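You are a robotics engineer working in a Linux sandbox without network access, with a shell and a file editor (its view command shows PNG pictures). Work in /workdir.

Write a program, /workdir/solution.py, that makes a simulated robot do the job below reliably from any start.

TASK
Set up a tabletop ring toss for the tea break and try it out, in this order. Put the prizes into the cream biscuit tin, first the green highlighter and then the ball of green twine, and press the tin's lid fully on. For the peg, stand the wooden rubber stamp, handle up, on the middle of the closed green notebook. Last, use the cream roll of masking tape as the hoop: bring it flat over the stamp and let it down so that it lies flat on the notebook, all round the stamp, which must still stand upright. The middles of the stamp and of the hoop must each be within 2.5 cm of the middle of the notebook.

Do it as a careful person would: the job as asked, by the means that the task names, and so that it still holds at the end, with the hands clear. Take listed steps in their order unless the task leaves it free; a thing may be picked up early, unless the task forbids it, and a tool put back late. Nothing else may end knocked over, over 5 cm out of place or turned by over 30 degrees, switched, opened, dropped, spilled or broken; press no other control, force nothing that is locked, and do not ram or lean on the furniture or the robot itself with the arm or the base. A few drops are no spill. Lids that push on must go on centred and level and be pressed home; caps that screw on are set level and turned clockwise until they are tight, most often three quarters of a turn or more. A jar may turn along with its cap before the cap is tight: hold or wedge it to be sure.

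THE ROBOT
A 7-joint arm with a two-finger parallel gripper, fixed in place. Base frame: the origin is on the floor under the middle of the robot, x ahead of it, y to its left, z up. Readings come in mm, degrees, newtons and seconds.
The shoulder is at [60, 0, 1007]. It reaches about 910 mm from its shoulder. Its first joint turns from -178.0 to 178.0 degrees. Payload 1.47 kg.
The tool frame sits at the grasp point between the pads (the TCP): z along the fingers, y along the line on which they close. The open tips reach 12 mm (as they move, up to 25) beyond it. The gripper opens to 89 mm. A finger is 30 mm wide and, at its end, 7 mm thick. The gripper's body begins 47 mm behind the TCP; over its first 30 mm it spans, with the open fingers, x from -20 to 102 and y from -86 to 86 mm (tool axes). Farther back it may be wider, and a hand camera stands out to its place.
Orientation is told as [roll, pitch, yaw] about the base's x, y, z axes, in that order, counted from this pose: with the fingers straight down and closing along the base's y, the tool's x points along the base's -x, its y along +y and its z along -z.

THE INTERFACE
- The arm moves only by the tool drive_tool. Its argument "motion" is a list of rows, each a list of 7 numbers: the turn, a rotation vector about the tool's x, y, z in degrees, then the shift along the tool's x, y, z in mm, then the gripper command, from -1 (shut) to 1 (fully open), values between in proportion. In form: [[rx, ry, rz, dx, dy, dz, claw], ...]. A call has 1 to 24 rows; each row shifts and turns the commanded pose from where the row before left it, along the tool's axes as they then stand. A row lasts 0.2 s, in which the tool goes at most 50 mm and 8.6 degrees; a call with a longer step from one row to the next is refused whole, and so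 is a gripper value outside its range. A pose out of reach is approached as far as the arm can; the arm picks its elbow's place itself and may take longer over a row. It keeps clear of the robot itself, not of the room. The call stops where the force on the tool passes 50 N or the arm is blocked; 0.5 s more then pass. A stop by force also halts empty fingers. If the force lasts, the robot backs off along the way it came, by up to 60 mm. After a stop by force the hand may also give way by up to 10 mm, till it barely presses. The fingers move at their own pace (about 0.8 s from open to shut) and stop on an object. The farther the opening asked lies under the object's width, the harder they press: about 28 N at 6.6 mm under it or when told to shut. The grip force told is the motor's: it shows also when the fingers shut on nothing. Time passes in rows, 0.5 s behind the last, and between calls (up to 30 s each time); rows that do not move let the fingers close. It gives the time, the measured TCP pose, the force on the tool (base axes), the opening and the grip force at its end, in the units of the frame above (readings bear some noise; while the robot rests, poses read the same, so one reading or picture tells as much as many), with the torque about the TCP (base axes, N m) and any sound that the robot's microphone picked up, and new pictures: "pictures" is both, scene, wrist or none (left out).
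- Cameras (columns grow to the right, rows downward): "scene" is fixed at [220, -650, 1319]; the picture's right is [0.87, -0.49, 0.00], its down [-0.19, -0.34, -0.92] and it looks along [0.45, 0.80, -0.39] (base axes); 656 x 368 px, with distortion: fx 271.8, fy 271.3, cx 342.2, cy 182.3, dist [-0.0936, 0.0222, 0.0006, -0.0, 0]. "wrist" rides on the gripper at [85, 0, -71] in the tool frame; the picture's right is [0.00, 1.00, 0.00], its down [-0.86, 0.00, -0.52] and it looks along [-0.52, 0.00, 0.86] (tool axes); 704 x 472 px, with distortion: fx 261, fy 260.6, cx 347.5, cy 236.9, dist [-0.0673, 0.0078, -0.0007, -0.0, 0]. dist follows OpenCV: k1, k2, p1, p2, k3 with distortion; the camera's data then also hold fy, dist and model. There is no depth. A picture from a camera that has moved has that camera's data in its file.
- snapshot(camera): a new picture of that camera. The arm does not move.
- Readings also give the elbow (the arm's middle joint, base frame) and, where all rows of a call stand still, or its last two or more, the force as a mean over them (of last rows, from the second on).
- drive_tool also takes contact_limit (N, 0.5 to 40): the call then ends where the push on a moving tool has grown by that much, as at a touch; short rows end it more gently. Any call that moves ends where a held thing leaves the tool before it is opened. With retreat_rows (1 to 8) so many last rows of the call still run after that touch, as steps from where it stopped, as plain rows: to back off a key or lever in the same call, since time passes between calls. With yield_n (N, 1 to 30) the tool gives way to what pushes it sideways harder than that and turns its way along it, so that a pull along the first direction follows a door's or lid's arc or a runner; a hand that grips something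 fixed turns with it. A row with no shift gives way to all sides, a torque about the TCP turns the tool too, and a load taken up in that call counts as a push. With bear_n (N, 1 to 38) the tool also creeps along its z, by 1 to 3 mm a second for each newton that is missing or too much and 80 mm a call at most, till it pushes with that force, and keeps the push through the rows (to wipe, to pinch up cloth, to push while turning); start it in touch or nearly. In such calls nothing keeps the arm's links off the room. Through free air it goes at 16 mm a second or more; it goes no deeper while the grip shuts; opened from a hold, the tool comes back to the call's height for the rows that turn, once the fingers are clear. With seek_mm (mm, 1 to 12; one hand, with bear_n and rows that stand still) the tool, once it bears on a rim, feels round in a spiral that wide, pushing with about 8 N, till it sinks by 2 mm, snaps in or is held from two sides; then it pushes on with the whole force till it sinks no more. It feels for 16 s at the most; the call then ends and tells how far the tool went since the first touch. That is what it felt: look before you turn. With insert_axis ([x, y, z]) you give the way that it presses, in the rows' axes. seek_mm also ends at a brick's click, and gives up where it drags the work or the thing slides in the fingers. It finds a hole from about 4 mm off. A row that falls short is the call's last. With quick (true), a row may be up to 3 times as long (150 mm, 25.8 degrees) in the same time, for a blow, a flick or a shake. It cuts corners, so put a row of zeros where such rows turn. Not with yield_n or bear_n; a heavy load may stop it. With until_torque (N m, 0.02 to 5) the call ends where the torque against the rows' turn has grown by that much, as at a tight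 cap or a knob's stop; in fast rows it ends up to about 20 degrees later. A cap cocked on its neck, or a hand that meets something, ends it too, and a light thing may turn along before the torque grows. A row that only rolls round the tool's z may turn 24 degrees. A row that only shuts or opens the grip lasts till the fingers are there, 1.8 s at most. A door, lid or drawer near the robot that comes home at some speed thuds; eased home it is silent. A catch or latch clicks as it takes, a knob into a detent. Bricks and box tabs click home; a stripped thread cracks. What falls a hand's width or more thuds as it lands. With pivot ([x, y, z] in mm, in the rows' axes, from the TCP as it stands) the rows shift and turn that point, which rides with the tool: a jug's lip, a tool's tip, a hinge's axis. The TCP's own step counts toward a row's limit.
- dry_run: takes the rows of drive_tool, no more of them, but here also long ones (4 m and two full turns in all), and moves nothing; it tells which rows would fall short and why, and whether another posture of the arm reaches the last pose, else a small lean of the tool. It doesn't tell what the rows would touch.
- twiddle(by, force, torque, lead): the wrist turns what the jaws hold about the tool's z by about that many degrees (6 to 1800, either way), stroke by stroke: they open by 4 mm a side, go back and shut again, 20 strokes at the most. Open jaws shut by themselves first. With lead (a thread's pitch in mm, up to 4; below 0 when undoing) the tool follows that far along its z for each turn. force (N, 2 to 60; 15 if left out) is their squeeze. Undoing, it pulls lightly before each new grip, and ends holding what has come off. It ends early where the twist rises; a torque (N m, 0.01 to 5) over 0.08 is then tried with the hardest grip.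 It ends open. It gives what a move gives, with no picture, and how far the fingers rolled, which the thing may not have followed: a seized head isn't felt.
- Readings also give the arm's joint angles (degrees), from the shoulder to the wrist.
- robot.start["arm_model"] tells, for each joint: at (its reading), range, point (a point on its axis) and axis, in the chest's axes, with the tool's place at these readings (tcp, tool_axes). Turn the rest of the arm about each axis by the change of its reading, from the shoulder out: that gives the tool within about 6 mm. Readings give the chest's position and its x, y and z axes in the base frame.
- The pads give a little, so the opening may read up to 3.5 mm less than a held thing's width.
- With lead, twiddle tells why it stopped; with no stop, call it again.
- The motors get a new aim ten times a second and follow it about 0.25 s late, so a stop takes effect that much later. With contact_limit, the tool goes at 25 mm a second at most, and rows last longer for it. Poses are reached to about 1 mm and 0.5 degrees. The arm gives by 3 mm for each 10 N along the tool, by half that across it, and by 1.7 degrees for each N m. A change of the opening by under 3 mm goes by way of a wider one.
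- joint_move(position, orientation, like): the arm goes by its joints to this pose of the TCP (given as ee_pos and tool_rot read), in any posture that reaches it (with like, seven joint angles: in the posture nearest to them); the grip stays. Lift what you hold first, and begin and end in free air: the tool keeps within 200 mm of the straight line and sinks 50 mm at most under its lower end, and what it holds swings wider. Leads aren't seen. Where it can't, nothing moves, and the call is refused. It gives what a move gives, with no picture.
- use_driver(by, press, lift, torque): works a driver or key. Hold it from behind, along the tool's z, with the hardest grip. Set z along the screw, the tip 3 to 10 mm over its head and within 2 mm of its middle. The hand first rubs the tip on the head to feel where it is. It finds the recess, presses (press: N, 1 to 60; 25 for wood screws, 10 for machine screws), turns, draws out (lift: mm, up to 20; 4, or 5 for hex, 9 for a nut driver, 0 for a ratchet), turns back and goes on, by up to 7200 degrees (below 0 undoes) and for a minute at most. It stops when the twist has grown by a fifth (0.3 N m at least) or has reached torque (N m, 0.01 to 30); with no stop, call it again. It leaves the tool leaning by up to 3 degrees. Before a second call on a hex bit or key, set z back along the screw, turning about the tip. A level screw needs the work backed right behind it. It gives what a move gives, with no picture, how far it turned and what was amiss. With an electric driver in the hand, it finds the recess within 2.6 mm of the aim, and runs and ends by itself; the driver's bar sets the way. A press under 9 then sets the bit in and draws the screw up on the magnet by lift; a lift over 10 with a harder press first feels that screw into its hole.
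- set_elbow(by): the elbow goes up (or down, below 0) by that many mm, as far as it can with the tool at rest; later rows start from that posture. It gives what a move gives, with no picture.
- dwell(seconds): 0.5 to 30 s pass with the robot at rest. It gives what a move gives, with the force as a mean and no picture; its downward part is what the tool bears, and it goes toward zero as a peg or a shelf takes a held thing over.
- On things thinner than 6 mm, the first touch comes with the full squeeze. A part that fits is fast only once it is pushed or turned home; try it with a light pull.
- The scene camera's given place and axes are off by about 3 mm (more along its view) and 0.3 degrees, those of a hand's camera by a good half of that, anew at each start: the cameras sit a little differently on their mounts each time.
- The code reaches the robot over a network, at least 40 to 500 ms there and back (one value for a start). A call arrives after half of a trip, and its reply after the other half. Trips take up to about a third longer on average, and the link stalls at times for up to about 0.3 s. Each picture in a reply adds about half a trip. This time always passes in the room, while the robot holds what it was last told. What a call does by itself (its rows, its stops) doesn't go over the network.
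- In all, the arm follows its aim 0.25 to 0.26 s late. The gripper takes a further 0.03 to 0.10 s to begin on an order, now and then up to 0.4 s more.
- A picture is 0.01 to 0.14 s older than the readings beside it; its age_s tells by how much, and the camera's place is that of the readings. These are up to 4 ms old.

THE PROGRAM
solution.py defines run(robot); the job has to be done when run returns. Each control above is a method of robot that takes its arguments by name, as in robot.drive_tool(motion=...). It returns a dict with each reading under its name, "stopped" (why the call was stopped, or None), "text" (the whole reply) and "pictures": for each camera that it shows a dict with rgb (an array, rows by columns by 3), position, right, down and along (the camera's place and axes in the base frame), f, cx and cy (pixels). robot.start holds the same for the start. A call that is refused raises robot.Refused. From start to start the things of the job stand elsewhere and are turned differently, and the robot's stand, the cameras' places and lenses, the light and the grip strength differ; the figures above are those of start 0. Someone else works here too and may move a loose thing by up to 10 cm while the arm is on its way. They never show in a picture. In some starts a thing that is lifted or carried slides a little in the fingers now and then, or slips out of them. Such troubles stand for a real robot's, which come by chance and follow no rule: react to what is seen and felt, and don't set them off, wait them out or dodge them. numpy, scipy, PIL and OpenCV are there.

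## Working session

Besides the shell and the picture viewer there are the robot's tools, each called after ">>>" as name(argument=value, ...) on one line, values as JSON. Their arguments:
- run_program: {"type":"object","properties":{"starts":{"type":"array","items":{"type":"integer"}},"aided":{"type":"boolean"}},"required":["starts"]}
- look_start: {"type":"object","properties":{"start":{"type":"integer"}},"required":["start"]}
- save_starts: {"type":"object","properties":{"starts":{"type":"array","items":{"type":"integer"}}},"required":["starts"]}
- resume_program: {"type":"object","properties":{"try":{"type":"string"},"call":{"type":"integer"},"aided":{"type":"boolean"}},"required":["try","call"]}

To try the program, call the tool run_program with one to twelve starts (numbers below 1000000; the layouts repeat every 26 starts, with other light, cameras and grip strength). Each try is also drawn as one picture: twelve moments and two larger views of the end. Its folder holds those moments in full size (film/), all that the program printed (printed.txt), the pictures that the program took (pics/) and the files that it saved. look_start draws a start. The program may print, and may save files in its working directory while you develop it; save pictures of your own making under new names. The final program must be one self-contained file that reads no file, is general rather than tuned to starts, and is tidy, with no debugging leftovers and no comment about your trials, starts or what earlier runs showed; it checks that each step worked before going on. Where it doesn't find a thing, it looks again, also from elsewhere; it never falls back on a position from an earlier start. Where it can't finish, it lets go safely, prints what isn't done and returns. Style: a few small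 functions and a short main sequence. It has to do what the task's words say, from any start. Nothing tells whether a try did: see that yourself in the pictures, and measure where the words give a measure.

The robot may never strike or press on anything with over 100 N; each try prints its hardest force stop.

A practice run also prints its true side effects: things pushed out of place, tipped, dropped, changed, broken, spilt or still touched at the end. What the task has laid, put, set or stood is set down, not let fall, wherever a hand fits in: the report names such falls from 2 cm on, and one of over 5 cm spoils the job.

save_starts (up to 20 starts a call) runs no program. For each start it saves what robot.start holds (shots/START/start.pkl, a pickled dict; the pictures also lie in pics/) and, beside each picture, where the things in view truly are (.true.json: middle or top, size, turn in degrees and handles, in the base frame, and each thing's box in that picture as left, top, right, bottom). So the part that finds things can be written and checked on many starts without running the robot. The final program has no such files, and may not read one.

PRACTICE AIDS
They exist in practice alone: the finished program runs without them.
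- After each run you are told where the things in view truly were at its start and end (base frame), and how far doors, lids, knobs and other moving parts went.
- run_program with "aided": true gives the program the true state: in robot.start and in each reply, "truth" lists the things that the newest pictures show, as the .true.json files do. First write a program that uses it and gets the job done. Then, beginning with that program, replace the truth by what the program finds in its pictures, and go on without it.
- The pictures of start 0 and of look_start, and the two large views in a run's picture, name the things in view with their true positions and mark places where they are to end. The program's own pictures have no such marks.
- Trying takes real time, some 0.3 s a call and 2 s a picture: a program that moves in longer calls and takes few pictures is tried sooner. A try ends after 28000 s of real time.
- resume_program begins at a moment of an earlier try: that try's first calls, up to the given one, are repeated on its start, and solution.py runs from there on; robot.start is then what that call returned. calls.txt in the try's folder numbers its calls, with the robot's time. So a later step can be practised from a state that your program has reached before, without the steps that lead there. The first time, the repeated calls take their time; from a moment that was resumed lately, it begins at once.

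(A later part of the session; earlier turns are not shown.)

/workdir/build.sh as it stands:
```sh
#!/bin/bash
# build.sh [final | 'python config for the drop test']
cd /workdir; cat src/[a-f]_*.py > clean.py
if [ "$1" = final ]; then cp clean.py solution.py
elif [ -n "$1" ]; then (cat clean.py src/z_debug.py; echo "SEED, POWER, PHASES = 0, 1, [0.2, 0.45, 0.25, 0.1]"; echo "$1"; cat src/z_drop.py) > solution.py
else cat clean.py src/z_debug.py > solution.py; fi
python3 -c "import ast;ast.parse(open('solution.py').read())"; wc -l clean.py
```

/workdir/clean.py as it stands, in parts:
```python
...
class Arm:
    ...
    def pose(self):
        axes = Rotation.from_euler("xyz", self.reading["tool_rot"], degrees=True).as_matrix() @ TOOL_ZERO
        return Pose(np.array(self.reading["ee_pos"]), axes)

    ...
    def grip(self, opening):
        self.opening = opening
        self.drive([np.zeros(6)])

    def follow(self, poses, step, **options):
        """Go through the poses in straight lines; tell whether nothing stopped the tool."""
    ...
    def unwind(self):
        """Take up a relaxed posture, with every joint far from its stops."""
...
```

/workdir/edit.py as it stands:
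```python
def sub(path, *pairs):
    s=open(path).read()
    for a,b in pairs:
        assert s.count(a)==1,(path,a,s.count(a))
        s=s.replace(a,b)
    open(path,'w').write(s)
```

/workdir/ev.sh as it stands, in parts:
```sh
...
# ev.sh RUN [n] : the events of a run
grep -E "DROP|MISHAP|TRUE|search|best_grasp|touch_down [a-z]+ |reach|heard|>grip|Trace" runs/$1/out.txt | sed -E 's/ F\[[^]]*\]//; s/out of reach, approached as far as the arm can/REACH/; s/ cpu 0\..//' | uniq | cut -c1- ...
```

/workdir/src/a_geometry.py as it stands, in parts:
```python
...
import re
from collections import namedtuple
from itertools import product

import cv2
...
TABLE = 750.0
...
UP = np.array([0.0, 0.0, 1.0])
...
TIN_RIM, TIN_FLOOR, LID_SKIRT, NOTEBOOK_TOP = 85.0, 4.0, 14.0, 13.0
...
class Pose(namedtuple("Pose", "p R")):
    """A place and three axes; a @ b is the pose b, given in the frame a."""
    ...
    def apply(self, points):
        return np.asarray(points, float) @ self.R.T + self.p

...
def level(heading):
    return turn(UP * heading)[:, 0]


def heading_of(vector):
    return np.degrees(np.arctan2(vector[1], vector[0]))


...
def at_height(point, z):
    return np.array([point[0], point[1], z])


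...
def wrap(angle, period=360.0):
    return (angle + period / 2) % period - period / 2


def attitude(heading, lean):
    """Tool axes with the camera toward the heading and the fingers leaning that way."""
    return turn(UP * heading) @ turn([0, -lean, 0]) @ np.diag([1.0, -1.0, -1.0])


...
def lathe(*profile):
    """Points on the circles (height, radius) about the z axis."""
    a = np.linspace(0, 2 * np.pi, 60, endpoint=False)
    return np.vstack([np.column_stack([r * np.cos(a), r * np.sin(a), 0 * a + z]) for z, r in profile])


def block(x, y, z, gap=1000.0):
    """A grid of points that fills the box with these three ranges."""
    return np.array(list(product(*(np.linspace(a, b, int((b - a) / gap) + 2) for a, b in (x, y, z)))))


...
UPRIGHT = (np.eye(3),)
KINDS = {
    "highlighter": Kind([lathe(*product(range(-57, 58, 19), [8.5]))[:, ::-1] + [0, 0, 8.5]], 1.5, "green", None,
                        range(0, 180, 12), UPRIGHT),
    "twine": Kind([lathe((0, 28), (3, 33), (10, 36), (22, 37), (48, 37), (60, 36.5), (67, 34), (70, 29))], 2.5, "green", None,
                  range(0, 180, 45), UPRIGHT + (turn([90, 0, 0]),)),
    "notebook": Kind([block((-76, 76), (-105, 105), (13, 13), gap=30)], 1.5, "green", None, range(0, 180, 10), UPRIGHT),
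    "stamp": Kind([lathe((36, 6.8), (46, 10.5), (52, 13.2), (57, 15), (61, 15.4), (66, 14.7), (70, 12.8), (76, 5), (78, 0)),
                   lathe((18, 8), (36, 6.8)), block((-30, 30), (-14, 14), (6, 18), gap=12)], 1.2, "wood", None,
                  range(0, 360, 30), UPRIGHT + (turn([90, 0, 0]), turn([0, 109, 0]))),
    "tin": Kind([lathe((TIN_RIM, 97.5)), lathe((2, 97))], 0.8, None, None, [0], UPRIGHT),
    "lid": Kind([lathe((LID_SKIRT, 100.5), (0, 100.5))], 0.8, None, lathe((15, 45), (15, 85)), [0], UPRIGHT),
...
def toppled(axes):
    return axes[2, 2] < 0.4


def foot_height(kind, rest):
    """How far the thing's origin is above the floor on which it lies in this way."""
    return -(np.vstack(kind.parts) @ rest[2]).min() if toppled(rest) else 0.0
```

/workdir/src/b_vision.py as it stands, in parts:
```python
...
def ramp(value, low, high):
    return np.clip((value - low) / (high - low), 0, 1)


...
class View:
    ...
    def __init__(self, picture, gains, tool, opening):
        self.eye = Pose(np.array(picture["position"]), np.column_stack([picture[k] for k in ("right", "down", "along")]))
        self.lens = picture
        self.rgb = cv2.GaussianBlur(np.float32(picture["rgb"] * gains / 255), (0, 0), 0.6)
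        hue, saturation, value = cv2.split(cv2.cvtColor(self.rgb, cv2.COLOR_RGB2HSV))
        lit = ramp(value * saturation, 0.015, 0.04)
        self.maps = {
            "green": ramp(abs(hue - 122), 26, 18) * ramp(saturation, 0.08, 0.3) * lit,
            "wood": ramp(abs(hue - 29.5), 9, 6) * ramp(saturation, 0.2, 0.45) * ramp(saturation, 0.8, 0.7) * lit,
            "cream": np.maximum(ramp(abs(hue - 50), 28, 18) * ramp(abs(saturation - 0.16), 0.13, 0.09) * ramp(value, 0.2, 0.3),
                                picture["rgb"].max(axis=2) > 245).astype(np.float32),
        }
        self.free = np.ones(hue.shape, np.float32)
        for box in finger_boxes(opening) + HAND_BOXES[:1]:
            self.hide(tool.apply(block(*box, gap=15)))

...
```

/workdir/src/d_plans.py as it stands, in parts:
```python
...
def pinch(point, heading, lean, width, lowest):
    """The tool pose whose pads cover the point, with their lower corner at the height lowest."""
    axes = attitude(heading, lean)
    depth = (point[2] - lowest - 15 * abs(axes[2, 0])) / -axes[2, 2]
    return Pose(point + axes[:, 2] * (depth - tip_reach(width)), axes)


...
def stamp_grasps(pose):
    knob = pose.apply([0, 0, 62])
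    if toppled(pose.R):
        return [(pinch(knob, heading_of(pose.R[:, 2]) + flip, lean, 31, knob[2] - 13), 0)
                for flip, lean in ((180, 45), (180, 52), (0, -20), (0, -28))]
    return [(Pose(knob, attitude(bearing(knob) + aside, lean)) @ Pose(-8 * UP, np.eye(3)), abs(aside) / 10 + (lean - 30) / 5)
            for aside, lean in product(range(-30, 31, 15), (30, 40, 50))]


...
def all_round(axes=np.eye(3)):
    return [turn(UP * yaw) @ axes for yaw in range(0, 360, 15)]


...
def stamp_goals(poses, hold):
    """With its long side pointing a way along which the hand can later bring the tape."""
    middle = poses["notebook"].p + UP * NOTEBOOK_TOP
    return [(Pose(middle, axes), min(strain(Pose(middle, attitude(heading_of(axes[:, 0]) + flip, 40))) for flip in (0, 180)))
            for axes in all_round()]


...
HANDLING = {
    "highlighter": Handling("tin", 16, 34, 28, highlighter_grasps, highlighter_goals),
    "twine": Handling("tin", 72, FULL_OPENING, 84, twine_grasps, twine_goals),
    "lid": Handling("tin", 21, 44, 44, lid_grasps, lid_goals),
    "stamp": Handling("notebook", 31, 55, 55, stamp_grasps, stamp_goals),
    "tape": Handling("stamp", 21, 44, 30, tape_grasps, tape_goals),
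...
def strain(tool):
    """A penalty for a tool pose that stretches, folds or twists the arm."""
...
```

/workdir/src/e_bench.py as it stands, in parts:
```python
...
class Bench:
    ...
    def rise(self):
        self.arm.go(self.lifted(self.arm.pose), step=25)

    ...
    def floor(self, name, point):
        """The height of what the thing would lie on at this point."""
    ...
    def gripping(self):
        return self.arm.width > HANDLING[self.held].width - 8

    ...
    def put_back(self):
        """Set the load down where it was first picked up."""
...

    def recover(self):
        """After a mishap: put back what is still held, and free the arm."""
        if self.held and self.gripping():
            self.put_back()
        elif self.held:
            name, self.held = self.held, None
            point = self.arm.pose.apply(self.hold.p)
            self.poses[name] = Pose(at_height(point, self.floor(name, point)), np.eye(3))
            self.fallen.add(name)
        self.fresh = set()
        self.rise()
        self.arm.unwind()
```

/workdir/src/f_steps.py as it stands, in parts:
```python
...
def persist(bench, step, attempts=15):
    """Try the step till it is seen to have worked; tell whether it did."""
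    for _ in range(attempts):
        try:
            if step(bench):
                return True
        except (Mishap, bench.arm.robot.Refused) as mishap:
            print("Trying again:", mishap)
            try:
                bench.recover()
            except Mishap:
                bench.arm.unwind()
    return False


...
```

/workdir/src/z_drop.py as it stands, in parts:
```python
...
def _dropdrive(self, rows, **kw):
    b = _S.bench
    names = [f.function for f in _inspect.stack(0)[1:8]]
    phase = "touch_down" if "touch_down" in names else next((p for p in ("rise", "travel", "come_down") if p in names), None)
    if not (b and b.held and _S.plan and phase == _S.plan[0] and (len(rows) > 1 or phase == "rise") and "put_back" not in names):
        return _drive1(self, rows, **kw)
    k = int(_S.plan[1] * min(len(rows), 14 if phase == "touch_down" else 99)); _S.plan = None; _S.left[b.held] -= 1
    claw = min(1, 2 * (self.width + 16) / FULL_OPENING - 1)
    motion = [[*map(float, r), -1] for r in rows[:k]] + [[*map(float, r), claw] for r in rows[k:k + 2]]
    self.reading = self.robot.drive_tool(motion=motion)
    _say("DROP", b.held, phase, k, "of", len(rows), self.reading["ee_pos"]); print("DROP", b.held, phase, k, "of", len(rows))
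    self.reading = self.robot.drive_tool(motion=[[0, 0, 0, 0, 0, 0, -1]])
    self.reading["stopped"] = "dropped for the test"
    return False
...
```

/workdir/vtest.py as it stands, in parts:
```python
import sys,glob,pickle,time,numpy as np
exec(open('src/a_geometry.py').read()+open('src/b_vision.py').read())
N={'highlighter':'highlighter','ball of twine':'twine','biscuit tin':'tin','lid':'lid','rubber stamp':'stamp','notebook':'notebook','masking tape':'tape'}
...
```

```bash
cd /workdir && python3 - <<'E'
from edit import sub
sub('src/a_geometry.py',
('''                   lathe((18, 8), (36, 6.8)), block((-30, 30), (-14, 14), (6, 18), gap=12)], 1.2, "wood", None,
                  range(0, 360, 30), UPRIGHT''','''                   lathe((18, 8), (36, 6.8)),
                   np.vstack([block((-30, 30), (-14, 14), (6, 18), gap=12), block((-28, 28), (-12, 12), (1, 2))])],
                  1.2, "brown", None, range(0, 360, 30), UPRIGHT'''),
('from collections import namedtuple\n','from collections import namedtuple\nfrom contextlib import suppress\n'))
sub('src/b_vision.py',('"wood": ramp(abs(hue - 29.5), 9, 6)','"brown": ramp(abs(wrap(hue - 13)), 25.5, 22.5)'))
sub('src/d_plans.py',
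('''        return [(pinch(knob, heading_of(pose.R[:, 2]) + flip, lean, 31, knob[2] - 13), 0)
                for flip, lean in ((180, 45), (180, 52), (0, -20), (0, -28))]
''','''        return [(pinch(knob + attitude(heading, lean)[:, 0] * lean / 6, heading, lean, 31, knob[2] - 13), 0)
                for heading, lean in product(heading_of(pose.R[:, 2]) + [0, 180], (-28, -20, 10, 25, 45, 52))]
'''),
('''    """With its long side pointing a way along which the hand can later bring the tape."""
    middle = poses["notebook"].p + UP * NOTEBOOK_TOP
    return [(Pose(middle, axes), min(strain(Pose(middle, attitude(heading_of(axes[:, 0]) + flip, 40))) for flip in (0, 180)))
            for axes in all_round()]
''','''    """Upright, its long side pointing a way along which the hand can later bring the tape.

    A toppled stamp may instead be laid there with its handle toward the robot, to be stood up with a new grasp.
    """
    middle, rest = poses["notebook"].p + UP * NOTEBOOK_TOP, poses["stamp"].R
    goals = [(Pose(middle, axes), min(strain(Pose(middle, attitude(heading_of(axes[:, 0]) + flip, 40))) for flip in (0, 180)))
             for axes in all_round()]
    if toppled(rest):
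        goals += [(Pose(middle + UP * foot_height(KINDS["stamp"], rest) - level(heading_of(axes[:, 2])) * 30, axes),
                   30 + strain(Pose(middle, attitude(heading_of(-axes[:, 2]), 45)))) for axes in all_round(rest)]
    return goals
'''))
s=open('src/e_bench.py').read()
i=s.index('    def recover(self):')
s=s[:i]+'''    def recover(self):
        """After a mishap: set down what is still held, note what has fallen, and free the arm."""
        with suppress(Mishap):
            if self.gripping():
                self.put_back()
        if self.gripping():
            self.arm.follow([Pose(at_height(self.arm.pose.p, TABLE), self.arm.pose.R)], 3, contact_limit=2.5)
            self.arm.grip(HANDLING[self.held].release)
        if self.held:
            name, self.held, point = self.held, None, self.arm.pose.apply(self.hold.p)
            self.poses[name] = Pose(at_height(point, self.floor(name, point)), np.eye(3))
            self.fallen.add(name)
        self.fresh = set()
        with suppress(Mishap):
            self.rise()
        self.arm.unwind()
'''
open('src/e_bench.py','w').write(s)
sub('src/e_bench.py',('return self.arm.width > HANDLING[self.held].width - 8','return bool(self.held) and self.arm.width > HANDLING[self.held].width - 8'))
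sub('src/f_steps.py',('''            try:
                bench.recover()
            except Mishap:
                bench.arm.unwind()
''','''            bench.recover()
'''))
sub('src/z_drop.py',('''    self.reading["stopped"] =''','''    if self.width > 5: self.reading = self.robot.drive_tool(motion=[[0, 0, 0, 0, 0, 0, -1]])
    self.reading["stopped"] ='''))
E
./build.sh 'DROPS, ONLY, PHASES = {"stamp": 3}, (3,), [0.05, 0.9, 0.0, 0.05]'
```

```text
994 clean.py
```

>>> run_program(starts=[22,7,2,16,18,14], aided=true)

```text
start 22: the program ran to its end; ended at 252 s after 166 calls; force stops 0; side effects: none; picture: runs/017_start22/film.png
truly, at the start (base frame, mm): highlighter middle [350.0, 418.0, 758.0], turned 175.0 degrees; biscuit tin middle [565.0, 316.0, 792.0], turned -95.0 degrees; ball of twine middle [389.0, 267.0, 785.0], turned -164.0 degrees; rubber stamp middle [729.0, -79.0, 789.0], turned -90.0 degrees; notebook middle [434.0, 57.0, 756.0], turned 96.0 degrees; masking tape middle [342.0, -158.0, 762.0], turned -22.0 degrees; order card middle [550.0, -100.0, 750.0], turned -88.0 degrees; ink pad middle [549.0, -255.0, 757.0], turned -90.0 degrees; ink pad lid middle [621.0, -255.0, 752.0], turned to 180.0 degrees (shut 0.0, open 180.0); round sticker middle [696.0, -147.0, 751.0], turned -90.0 degrees; round sticker middle [696.0, -185.0, 751.0], turned -90.0 degrees; round sticker middle [696.0, -223.0, 751.0], turned -90.0 degrees; backing card of the stickers middle [715.0, -185.0, 750.0], turned -90.0 degrees; marker pen middle [580.0, -370.0, 759.0], turned -2.0 degrees; round sticker middle [734.0, -147.0, 751.0], turned -90.0 degrees; round sticker middle [734.0, -185.0, 751.0], turned -90.0 degrees
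truly, at the end (base frame, mm): highlighter middle [350.0, 418.0, 758.0], turned 175.0 degrees; biscuit tin middle [565.0, 316.0, 792.0], turned -95.0 degrees; ball of twine middle [389.0, 267.0, 785.0], turned -164.0 degrees; rubber stamp middle [432.0, 62.0, 802.0], turned 60.0 degrees; notebook middle [434.0, 57.0, 756.0], turned 96.0 degrees; masking tape middle [342.0, -158.0, 762.0], turned -22.0 degrees; order card middle [550.0, -100.0, 750.0], turned -88.0 degrees; ink pad middle [549.0, -255.0, 757.0], turned -90.0 degrees; desk fan speed dial middle [785.0, 142.0, 797.0], turned to 0.0 degrees (shut 0.0, open 120.0); ink pad lid middle [621.0, -255.0, 752.0], turned to 180.0 degrees (shut 0.0, open 180.0); round sticker middle [734.0, -147.0, 751.0], turned -90.0 degrees; backing card of the stickers middle [715.0, -185.0, 750.0], turned -90.0 degrees; desk fan vanes middle [813.0, 147.0, 1015.0], turned to 0.0 degrees (shut 0.0, open 180.0)
truly, parts that move: ink pad lid turns from 0 (shut) to 180 (open) degrees: 180 at the start, 180 to 180 on the way, 180 at the end; desk fan vanes turns from 0 (shut) to 180 (open) degrees: -0 at the start, -0 to 0.1 on the way, 0 at the end; desk fan speed dial turns from 0 (shut) to 120 (open) degrees: 0 at the start, 0 to 0 on the way, 0 at the end; kitchen scale tare button slides from 0 (shut) to 2 (open) mm: -0 at the start, -0 to -0 on the way, -0 at the end
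DROP stamp travel 0 of 10
Trying again: dropped for the test
DROP stamp travel 4 of 10
Trying again: dropped for the test
DROP stamp travel 1 of 7
Trying again: dropped for the test
Trying again: the fingers aren't round the stamp
Trying again: the stamp is no longer where it was
Trying again: the fingers aren't round the stamp
The ring toss is set up and tried out.

start 7: the program ran to its end; ended at 307 s after 169 calls; force stops 0; side effects: stamp tipped; rubber stamp was let fall 5 cm into its place; picture: runs/017_start7/film.png
truly, at the start (base frame, mm): highlighter middle [235.0, 392.0, 758.0], turned 34.0 degrees; biscuit tin middle [428.0, 463.0, 792.0], turned -38.0 degrees; ball of twine middle [314.0, 289.0, 785.0], turned -159.0 degrees; rubber stamp middle [594.0, 519.0, 789.0], turned -45.0 degrees; notebook middle [491.0, 200.0, 756.0], turned 118.0 degrees; masking tape middle [741.0, -92.0, 762.0], turned -44.0 degrees; desk fan vanes middle [730.0, 533.0, 1015.0], turned to -0.0 degrees (shut 0.0, open 180.0)
truly, at the end (base frame, mm): highlighter middle [235.0, 392.0, 758.0], turned 34.0 degrees; biscuit tin middle [419.0, 472.0, 792.0], turned -37.0 degrees; ball of twine middle [314.0, 289.0, 785.0], turned -159.0 degrees; rubber stamp middle [499.0, 233.0, 779.0], turned -112.0 degrees; notebook middle [491.0, 200.0, 756.0], turned 118.0 degrees; masking tape middle [741.0, -92.0, 762.0], turned -44.0 degrees
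truly, parts that move: desk fan vanes turns from 0 (shut) to 180 (open) degrees: -0 at the start, -0 to -0 on the way, -0 at the end; desk fan speed dial turns from 0 (shut) to 120 (open) degrees: 0 at the start, 0 to 0 on the way, 0 at the end; top green box blank left dust flap turns from 90 (shut) to 0 (open) degrees: 0 at the start, 0 to 0 on the way, 0 at the end; top green box blank left back hook flap turns from 90 (shut) to 0 (open) degrees: -0 at the start, -0 to -0 on the way, -0 at the end; green box blank left back hook flap turns from 90 (shut) to 0 (open) degrees: -0 at the start, -0 to -0 on the way, -0 at the end; green box blank left back hook flap turns from 90 (shut) to 0 (open) degrees: -0 at the start, -0 to -0 on the way, -0 at the end; green box blank left back hook flap turns from 90 (shut) to 0 (open) degrees: -0 at the start, -0 to -0 on the way, -0 at the end; top green box blank tuck flap turns from 90 (shut) to 0 (open) degrees: -0.1 at the start, -0.1 to -0.1 on the way, -0.1 at the end
DROP stamp travel 8 of 12
Trying again: dropped for the test
Trying again: the fingers aren't round the stamp
DROP stamp travel 17 of 22
Trying again: dropped for the test
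Trying again: the stamp is no longer where it was
Trying again: the stamp is no longer where it was
Trying again: the stamp is no longer where it was
Trying again: the stamp is no longer where it was
Trying again: the stamp is no longer where it was
Trying again: the stamp is no longer where it was
Trying again: the stamp is no longer where it was
Trying again: the stamp is no longer where it was
Trying again: the stamp is no longer where it was
Trying again: the stamp is no longer where it was
Trying again: the stamp is no longer where it was
Trying again: the stamp is no longer where it was
Not done: stand the stamp on the notebook

start 2: the program ran to its end; ended at 134 s after 89 calls; force stops 0; side effects: none; picture: runs/017_start2/film.png
truly, at the start (base frame, mm): highlighter middle [187.0, 380.0, 758.0], turned 37.0 degrees; biscuit tin middle [422.0, 476.0, 792.0], turned -38.0 degrees; ball of twine middle [273.0, 366.0, 785.0], turned 45.0 degrees; rubber stamp middle [543.0, 361.0, 789.0], turned -45.0 degrees; notebook middle [463.0, 189.0, 756.0], turned -138.0 degrees; masking tape middle [668.0, -99.0, 762.0], turned -179.0 degrees
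truly, at the end (base frame, mm): highlighter middle [187.0, 380.0, 758.0], turned 37.0 degrees; biscuit tin middle [422.0, 476.0, 792.0], turned -38.0 degrees; ball of twine middle [273.0, 366.0, 785.0], turned 45.0 degrees; rubber stamp middle [461.0, 187.0, 802.0], turned 14.0 degrees; notebook middle [463.0, 189.0, 756.0], turned -138.0 degrees; masking tape middle [668.0, -99.0, 762.0], turned -179.0 degrees; order card middle [707.0, 212.0, 750.0], turned -43.0 degrees; ink pad middle [816.0, 102.0, 757.0], turned -45.0 degrees
truly, parts that move: desk fan speed dial turns from 0 (shut) to 120 (open) degrees: 0 at the start, 0 to 0 on the way, 0 at the end; desk fan vanes turns from 0 (shut) to 180 (open) degrees: -0 at the start, -0 to -0 on the way, -0 at the end; ink pad lid turns from 0 (shut) to 180 (open) degrees: 180 at the start, 180 to 180 on the way, 180 at the end
DROP stamp travel 6 of 7
Trying again: dropped for the test
DROP stamp travel 2 of 4
Trying again: dropped for the test
DROP stamp travel 1 of 3
Trying again: dropped for the test
The ring toss is set up and tried out.

start 16: the program ran to its end; ended at 157 s after 110 calls; force stops 0; side effects: none; picture: runs/017_start16/film.png
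truly, at the start (base frame, mm): highlighter middle [467.0, 122.0, 758.0], turned 31.0 degrees; biscuit tin middle [678.0, 78.0, 792.0], turned -4.0 degrees; ball of twine middle [513.0, -8.0, 785.0], turned 17.0 degrees; rubber stamp middle [830.0, -304.0, 789.0], turned -90.0 degrees; notebook middle [559.0, -295.0, 756.0], turned 11.0 degrees; masking tape middle [511.0, -506.0, 762.0], turned -83.0 degrees
truly, at the end (base frame, mm): highlighter middle [467.0, 122.0, 758.0], turned 31.0 degrees; biscuit tin middle [678.0, 78.0, 792.0], turned -4.0 degrees; ball of twine middle [513.0, -8.0, 785.0], turned 17.0 degrees; rubber stamp middle [564.0, -298.0, 802.0], turned -31.0 degrees; notebook middle [559.0, -295.0, 756.0], turned 11.0 degrees; masking tape middle [511.0, -506.0, 762.0], turned -83.0 degrees; order card middle [691.0, -358.0, 750.0], turned -82.0 degrees; ink pad middle [699.0, -505.0, 757.0], turned -90.0 degrees; ink pad lid middle [771.0, -505.0, 752.0], turned to 180.0 degrees (shut 0.0, open 180.0); round sticker middle [846.0, -397.0, 751.0], turned -90.0 degrees; round sticker middle [846.0, -435.0, 751.0], turned -90.0 degrees; backing card of the stickers middle [865.0, -435.0, 750.0], turned -90.0 degrees; round sticker middle [846.0, -473.0, 751.0], turned -90.0 degrees; round sticker middle [884.0, -397.0, 751.0], turned -90.0 degrees
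truly, parts that move: ink pad lid turns from 0 (shut) to 180 (open) degrees: 180 at the start, 180 to 180 on the way, 180 at the end; desk fan speed dial turns from 0 (shut) to 120 (open) degrees: 0 at the start, 0 to 0 on the way, 0 at the end; kitchen scale tare button slides from 0 (shut) to 2 (open) mm: -0 at the start, -0 to -0 on the way, -0 at the end
DROP stamp travel 4 of 8
Trying again: dropped for the test
DROP stamp touch_down 2 of 24
Trying again: stopped in row 2: the held thing left the tool; the commanded pose is now the measured one
DROP stamp travel 3 of 4
Trying again: dropped for the test
The ring toss is set up and tried out.

start 18: the program ran to its end; ended at 132 s after 91 calls; force stops 0; side effects: none; picture: runs/017_start18/film.png
truly, at the start (base frame, mm): highlighter middle [410.0, 439.0, 758.0], turned -4.0 degrees; biscuit tin middle [619.0, 362.0, 792.0], turned 24.0 degrees; ball of twine middle [354.0, 355.0, 785.0], turned 110.0 degrees; rubber stamp middle [738.0, -16.0, 789.0], turned -90.0 degrees; notebook middle [388.0, 155.0, 756.0], turned 4.0 degrees; masking tape middle [429.0, -209.0, 762.0], turned 147.0 degrees; order card middle [600.0, -50.0, 750.0], turned -88.0 degrees; ink pad middle [599.0, -205.0, 757.0], turned -90.0 degrees
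truly, at the end (base frame, mm): highlighter middle [410.0, 439.0, 758.0], turned -4.0 degrees; biscuit tin middle [619.0, 362.0, 792.0], turned 24.0 degrees; ball of twine middle [354.0, 355.0, 785.0], turned 110.0 degrees; rubber stamp middle [390.0, 156.0, 802.0], turned -30.0 degrees; notebook middle [388.0, 155.0, 756.0], turned 4.0 degrees; masking tape middle [429.0, -209.0, 762.0], turned 147.0 degrees; order card middle [600.0, -50.0, 750.0], turned -88.0 degrees
truly, parts that move: desk fan vanes turns from 0 (shut) to 180 (open) degrees: -0 at the start, -0 to -0 on the way, -0 at the end; ink pad lid turns from 0 (shut) to 180 (open) degrees: 180 at the start, 180 to 180 on the way, 180 at the end; kitchen scale tare button slides from 0 (shut) to 2 (open) mm: -0 at the start, -0 to -0 on the way, -0 at the end; desk fan speed dial turns from 0 (shut) to 120 (open) degrees: 0 at the start, 0 to 0 on the way, 0 at the end
DROP stamp travel 5 of 11
Trying again: dropped for the test
DROP stamp travel 7 of 8
Trying again: dropped for the test
DROP stamp travel 1 of 5
Trying again: dropped for the test
The ring toss is set up and tried out.

start 14: the program ran to its end; ended at 117 s after 92 calls; force stops 0; side effects: none; picture: runs/017_start14/film.png
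truly, at the start (base frame, mm): highlighter middle [278.0, 356.0, 758.0], turned 35.0 degrees; biscuit tin middle [466.0, 523.0, 792.0], turned -45.0 degrees; ball of twine middle [332.0, 296.0, 785.0], turned -34.0 degrees; rubber stamp middle [694.0, 162.0, 789.0], turned -45.0 degrees; notebook middle [541.0, 257.0, 756.0], turned -62.0 degrees; masking tape middle [764.0, -113.0, 762.0], turned 18.0 degrees; lid middle [205.0, 573.0, 767.0], turned -45.0 degrees
truly, at the end (base frame, mm): highlighter middle [278.0, 356.0, 758.0], turned 35.0 degrees; biscuit tin middle [466.0, 523.0, 792.0], turned -45.0 degrees; ball of twine middle [332.0, 296.0, 785.0], turned -34.0 degrees; rubber stamp middle [543.0, 255.0, 802.0], turned -1.0 degrees; notebook middle [541.0, 257.0, 756.0], turned -62.0 degrees; masking tape middle [764.0, -113.0, 762.0], turned 18.0 degrees; order card middle [778.0, 212.0, 750.0], turned -43.0 degrees; desk fan speed dial middle [746.0, 548.0, 797.0], turned to 0.0 degrees (shut 0.0, open 120.0)
truly, parts that move: desk fan speed dial turns from 0 (shut) to 120 (open) degrees: 0 at the start, 0 to 0 on the way, 0 at the end; ink pad lid turns from 0 (shut) to 180 (open) degrees: 180 at the start, 180 to 180 on the way, 180 at the end
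DROP stamp travel 5 of 8
Trying again: dropped for the test
DROP stamp travel 0 of 5
Trying again: dropped for the test
DROP stamp travel 1 of 6
Trying again: dropped for the test
The ring toss is set up and tried out.
```

```bash
cd /workdir && f() { grep -E "DROP|MISHAP|TRUE|search|best_grasp|touch_down [a-z]+ |reach|heard|>grip|Trace|STOP|refit stamp|held stamp|VIEW.*aim" runs/$1/out.txt | sed -E 's/stand_stamp>//; s/>_dropdrive//; s/>_tview//; s/out of reach, approached as far as the arm can/REACH/; s/ cpu 0\..//; s/ turned.*tilt/ tilt/; s/ f[0-9.]+ q/ q/' | awk '/TRUE/{if($0==l)next; l=$0}1' | cut -c1-150; }; f 017_start22 | awk '/DROP/{n++} n>=2' | head -75; echo ======;  f 017_start7 | awk '/DROP/{n++} n>=1' | head -60
```

```text
DROP stamp travel 4 of 10 [572.1, 5.0, 860.1]
MISHAP dropped for the test
      TRUE rubber stamp [609.0, -14.0, 789.0] yaw -75.0 tilt 0
    search stamp False 
      refit stamp score 0.10 share 1.00 at [577.2  -2.9 750. ] moved [  1.9 -10.2   0. ] tilt 0.0
    search stamp True [612.  -11.1 750. ] tilt 0
      refit stamp score 1.00 share 1.00 at [611.3 -11.4 750. ] moved [-0.8 -0.3  0. ] tilt 0.0
    best_grasp stamp cost 4.6 choice 6
  VIEW 17 move>pick>aim_at
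      refit stamp score 1.00 share 1.00 at [611.3 -11.5 750. ] moved [ 0.  -0.1  0. ] tilt 0.0
  VIEW 18 move>pick>aim_at
      refit stamp score 1.00 share 1.00 at [611.3 -11.7 750. ] moved [-0.  -0.2  0. ] tilt 0.0
  VIEW 19 move>pick>aim_at
      refit stamp score 0.99 share 0.97 at [611.2 -11.9 750. ] moved [-0.1 -0.2  0. ] tilt 0.0
  t101.7 move>pick>grip n1 p[607.7, -12.7, 820.0] F[-0.5, -0.6, 0.5] w31.0 q[0, 18, -1, 136, 5, -4, -5] e1268  
DROP stamp travel 1 of 7 [549.6, 13.9, 864.6]
MISHAP dropped for the test
      TRUE rubber stamp [669.0, 27.0, 766.0] yaw -83.0 tilt 89
    search stamp False 
      refit stamp score 0.00 share 1.00 at [553.   13.7 750. ] moved [0. 0. 0.] tilt 0.0
    search stamp True [633.3  24.6 765.4] tilt 90
      refit stamp score 0.97 share 1.00 at [633.1  24.4 765.4] moved [-0.2 -0.3  0. ] tilt 90.0
    best_grasp stamp cost 42.6 choice 2
  VIEW 23 move>pick>aim_at
      refit stamp score 0.99 share 1.00 at [632.1  24.1 765.4] moved [-1.  -0.3  0. ] tilt 90.0
  t125.4 pick>come_down n19 p[694.7, 31.8, 893.2] F[-3.0, -1.0, 0.6] w54.8 q[4, 28, -1, 95, 3, 46, -7] e1240 STOP 
  VIEW 24 move>pick>aim_at
      refit stamp score 1.00 share 1.00 at [631.8  24.1 765.4] moved [-0.3  0.   0. ] tilt 90.0
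  t128.1 pick>come_down n24 p[693.2, 31.8, 891.2] F[-3.2, -0.7, 0.3] w54.8 q[4, 28, -2, 94, 2, 48, -6] e1237 STOP 
  VIEW 25 move>pick>aim_at
      refit stamp score 0.99 share 1.00 at [631.8  24.  765.4] moved [-0.  -0.1  0. ] tilt 90.0
MISHAP the fingers aren't round the stamp
    search stamp False 
      refit stamp score 0.96 share 1.00 at [632.9  24.6 765.4] moved [1.1 0.6 0. ] tilt 90.0
    best_grasp stamp cost 42.6 choice 3
  VIEW 28 move>pick>aim_at
      refit stamp score 0.99 share 1.00 at [631.6  23.8 765.4] moved [-1.2 -0.8  0. ] tilt 90.0
  VIEW 29 move>pick>aim_at
      TRUE rubber stamp [636.0, 67.0, 766.0] yaw -83.0 tilt 89
      refit stamp score 0.08 share 1.00 at [619.1  26.7 765.4] moved [-12.5   2.9   0. ] tilt 90.0
MISHAP the stamp is no longer where it was
    search stamp False 
      refit stamp score 0.00 share 1.00 at [631.6  23.8 765.4] moved [0. 0. 0.] tilt 90.0
    search stamp True [598.6  65.1 765.4] tilt 90
      refit stamp score 0.96 share 1.00 at [598.8  65.5 765.4] moved [0.3 0.4 0. ] tilt 90.0
    best_grasp stamp cost 40.5 choice 1
  VIEW 33 move>pick>aim_at
      refit stamp score 0.80 share 1.00 at [598.   64.7 765.4] moved [-0.8 -0.9  0. ] tilt 90.0
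  t167.3 pick>come_down n18 p[660.9, 72.4, 891.3] F[-5.0, -1.6, -0.2] w54.9 q[6, 53, 0, 49, 0, 98, 0] e1141 STOP 
  VIEW 34 move>pick>aim_at
      refit stamp score 0.78 share 1.00 at [597.8  64.8 765.4] moved [-0.3  0.2  0. ] tilt 90.0
  t168.7 pick>come_down n24 p[660.9, 71.9, 890.5] F[-5.1, -2.4, 1.2] w54.9 q[6, 53, 0, 49, 0, 98, 0] e1141 STOP 
  VIEW 35 move>pick>aim_at
      refit stamp score 0.80 share 1.00 at [597.9  64.6 765.4] moved [ 0.2 -0.2  0. ] tilt 90.0
MISHAP the fingers aren't round the stamp
    search stamp False 
      refit stamp score 0.96 share 1.00 at [599.   65.5 765.4] moved [1.  0.9 0. ] tilt 90.0
    best_grasp stamp cost 42.5 choice 2
  VIEW 38 move>pick>aim_at
      refit stamp score 1.00 share 1.00 at [598.2  64.6 765.4] moved [-0.8 -0.9  0. ] tilt 90.0
  VIEW 39 move>pick>aim_at
      refit stamp score 0.94 share 1.00 at [598.   64.8 765.4] moved [-0.2  0.2  0. ] tilt 90.0
  VIEW 40 move>pick>aim_at
      refit stamp score 0.82 share 1.00 at [598.1  64.8 765.4] moved [0.1 0.  0. ] tilt 90.0
  t194.2 move>pick>grip n1 p[659.6, 73.3, 780.0] F[1.0, 0.5, -0.3] w31.1 q[8, 34, -1, 106, 1, 30, -1] e1220  
      held stamp score 0.80 share 0.57 at [433.6  97.9 800.2] moved [  1.    6.1 -10.8] tilt 85.3
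      held stamp score 0.86 share 0.53 at [430.5  86.9 797.5] moved [ -1.   -1.2 -10.2] tilt 88.0
  t207.4 touch_down>come_down n24 p[439.2, 22.2, 792.2] F[0.1, 0.3, 0.0] w31.1 q[26, 3, -22, 147, -5, 31, 92] e1296 STOP 
    touch_down stamp 6.6
  t208.8 move>place>let_go>grip n1 p[439.2, 22.2, 792.1] F[-0.2, 0.2, -0.3] w54.6 q[26, 3, -22, 147, -5, 31, 92] e1296  
      refit stamp score 0.99 share 1.00 at [430.7  90.8 778.4] moved [-0.6  1.5  0. ] tilt 90.0
    best_grasp stamp cost 10.7 choice 10
  VIEW 44 move>pick>aim_at
      refit stamp score 0.85 share 1.00 at [426.6  89.6 778.4] moved [-4.1 -1.1  0. ] tilt 90.0
  VIEW 45 move>pick>aim_at
======
DROP stamp travel 8 of 12 [510.4, 271.8, 863.8]
MISHAP dropped for the test
      TRUE rubber stamp [539.0, 374.0, 766.0] yaw -3.0 tilt 89
    search stamp True [535.2 336.9 765.4] tilt 90
      refit stamp score 0.99 share 1.00 at [534.1 337.5 765.4] moved [-1.1  0.6  0. ] tilt 90.0
    best_grasp stamp cost 148.4 choice 4
  VIEW 10 move>pick>aim_at
      refit stamp score 0.98 share 1.00 at [533.  335.7 765.4] moved [-1.1 -1.7  0. ] tilt 90.0
  t67.0 pick>come_down n17 p[535.9, 392.4, 856.2] F[-0.1, 0.2, -1.0] w55.0 q[22, 26, 11, 111, 67, 34, -111] e1246 STOP 
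  VIEW 11 move>pick>aim_at
      refit stamp score 0.97 share 1.00 at [533.4 335.7 765.4] moved [ 0.4 -0.   0. ] tilt 90.0
  t69.6 pick>come_down n24 p[535.9, 393.4, 845.5] F[-0.7, -0.5, -1.1] w55.0 q[22, 28, 11, 111, 68, 34, -112] e1245 STOP 
  VIEW 12 move>pick>aim_at
      refit stamp score 1.00 share 1.00 at [533.3 335.8 765.4] moved [-0.1  0.1  0. ] tilt 90.0
MISHAP the fingers aren't round the stamp
    search stamp True [534.8 337.2 765.4] tilt 90
      refit stamp score 0.99 share 1.00 at [534.4 337.6 765.4] moved [-0.4  0.4  0. ] tilt 90.0
    best_grasp stamp cost 152.1 choice 5
  VIEW 15 move>pick>aim_at
      refit stamp score 0.98 share 1.00 at [533.2 335.9 765.4] moved [-1.2 -1.7  0. ] tilt 90.0
  t90.1 pick>come_down n17 p[537.9, 394.1, 841.1] F[-0.8, -0.2, 0.4] w54.7 q[28, 29, 2, 111, 83, 41, -125] e1239 STOP 
  VIEW 16 move>pick>aim_at
      refit stamp score 0.95 share 0.78 at [533.  336.  765.4] moved [-0.3  0.1  0. ] tilt 90.0
  VIEW 17 move>pick>aim_at
      refit stamp score 0.84 share 0.68 at [533.5 336.4 765.4] moved [0.5 0.4 0. ] tilt 90.0
  t97.5 move>pick>grip n1 p[536.1, 395.4, 780.4] F[0.5, -0.3, -0.6] w30.8 q[27, 36, 4, 109, 89, 40, -134] e1210  
DROP stamp travel 17 of 22 [503.6, 210.6, 835.5]
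MISHAP dropped for the test
      TRUE rubber stamp [499.0, 233.0, 779.0] yaw -112.0 tilt 89
      refit stamp score 0.16 share 1.00 at [451.  255.8 763. ] moved [-8.   6.6  0. ] tilt 0.0
    search stamp True [460.4 251.3 778.4] tilt 90
      refit stamp score 0.85 share 1.00 at [460.2 251.  778.4] moved [-0.2 -0.3  0. ] tilt 90.0
    best_grasp stamp cost 11.3 choice 0
  VIEW 20 move>pick>aim_at
      refit stamp score 0.61 share 1.00 at [460.3 253.1 778.4] moved [0.1 2.1 0. ] tilt 90.0
MISHAP the stamp is no longer where it was
      refit stamp score 0.98 share 1.00 at [460.5 250.8 778.4] moved [ 0.3 -0.2  0. ] tilt 90.0
    best_grasp stamp cost 15.3 choice 0
  VIEW 22 move>pick>aim_at
      refit stamp score 0.67 share 1.00 at [460.5 252.9 778.4] moved [-0.   2.1  0. ] tilt 90.0
  VIEW 23 move>pick>aim_at
      refit stamp score 0.45 share 1.00 at [459.  254.6 778.4] moved [-1.5  1.7  0. ] tilt 90.0
MISHAP the stamp is no longer where it was
      refit stamp score 0.98 share 1.00 at [460.4 250.9 778.4] moved [-0. -2.  0.] tilt 90.0
    best_grasp stamp cost 15.3 choice 1
  VIEW 25 move>pick>aim_at
      refit stamp score 0.71 share 1.00 at [461.7 252.6 778.4] moved [1.2 1.7 0. ] tilt 90.0
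  VIEW 26 move>pick>aim_at
      refit stamp score 0.49 share 1.00 at [459.5 254.8 778.4] moved [-2.2  2.2  0. ] tilt 90.0
MISHAP the stamp is no longer where it was
      refit stamp score 0.98 share 1.00 at [460.4 250.9 778.4] moved [-1.3 -1.7  0. ] tilt 90.0
    best_grasp stamp cost 19.3 choice 0
  VIEW 28 move>pick>aim_at
      refit stamp score 0.60 share 1.00 at [460.6 253.2 778.4] moved [0.2 2.3 0. ] tilt 90.0
MISHAP the stamp is no longer where it was
      refit stamp score 0.97 share 1.00 at [460.5 250.8 778.4] moved [ 0.1 -0.1  0. ] tilt 90.0
    best_grasp stamp cost 19.3 choice 1
  VIEW 30 move>pick>aim_at
      refit stamp score 0.68 share 1.00 at [461.2 252.9 778.4] moved [0.7 2.2 0. ] tilt 90.0
  VIEW 31 move>pick>aim_at
```

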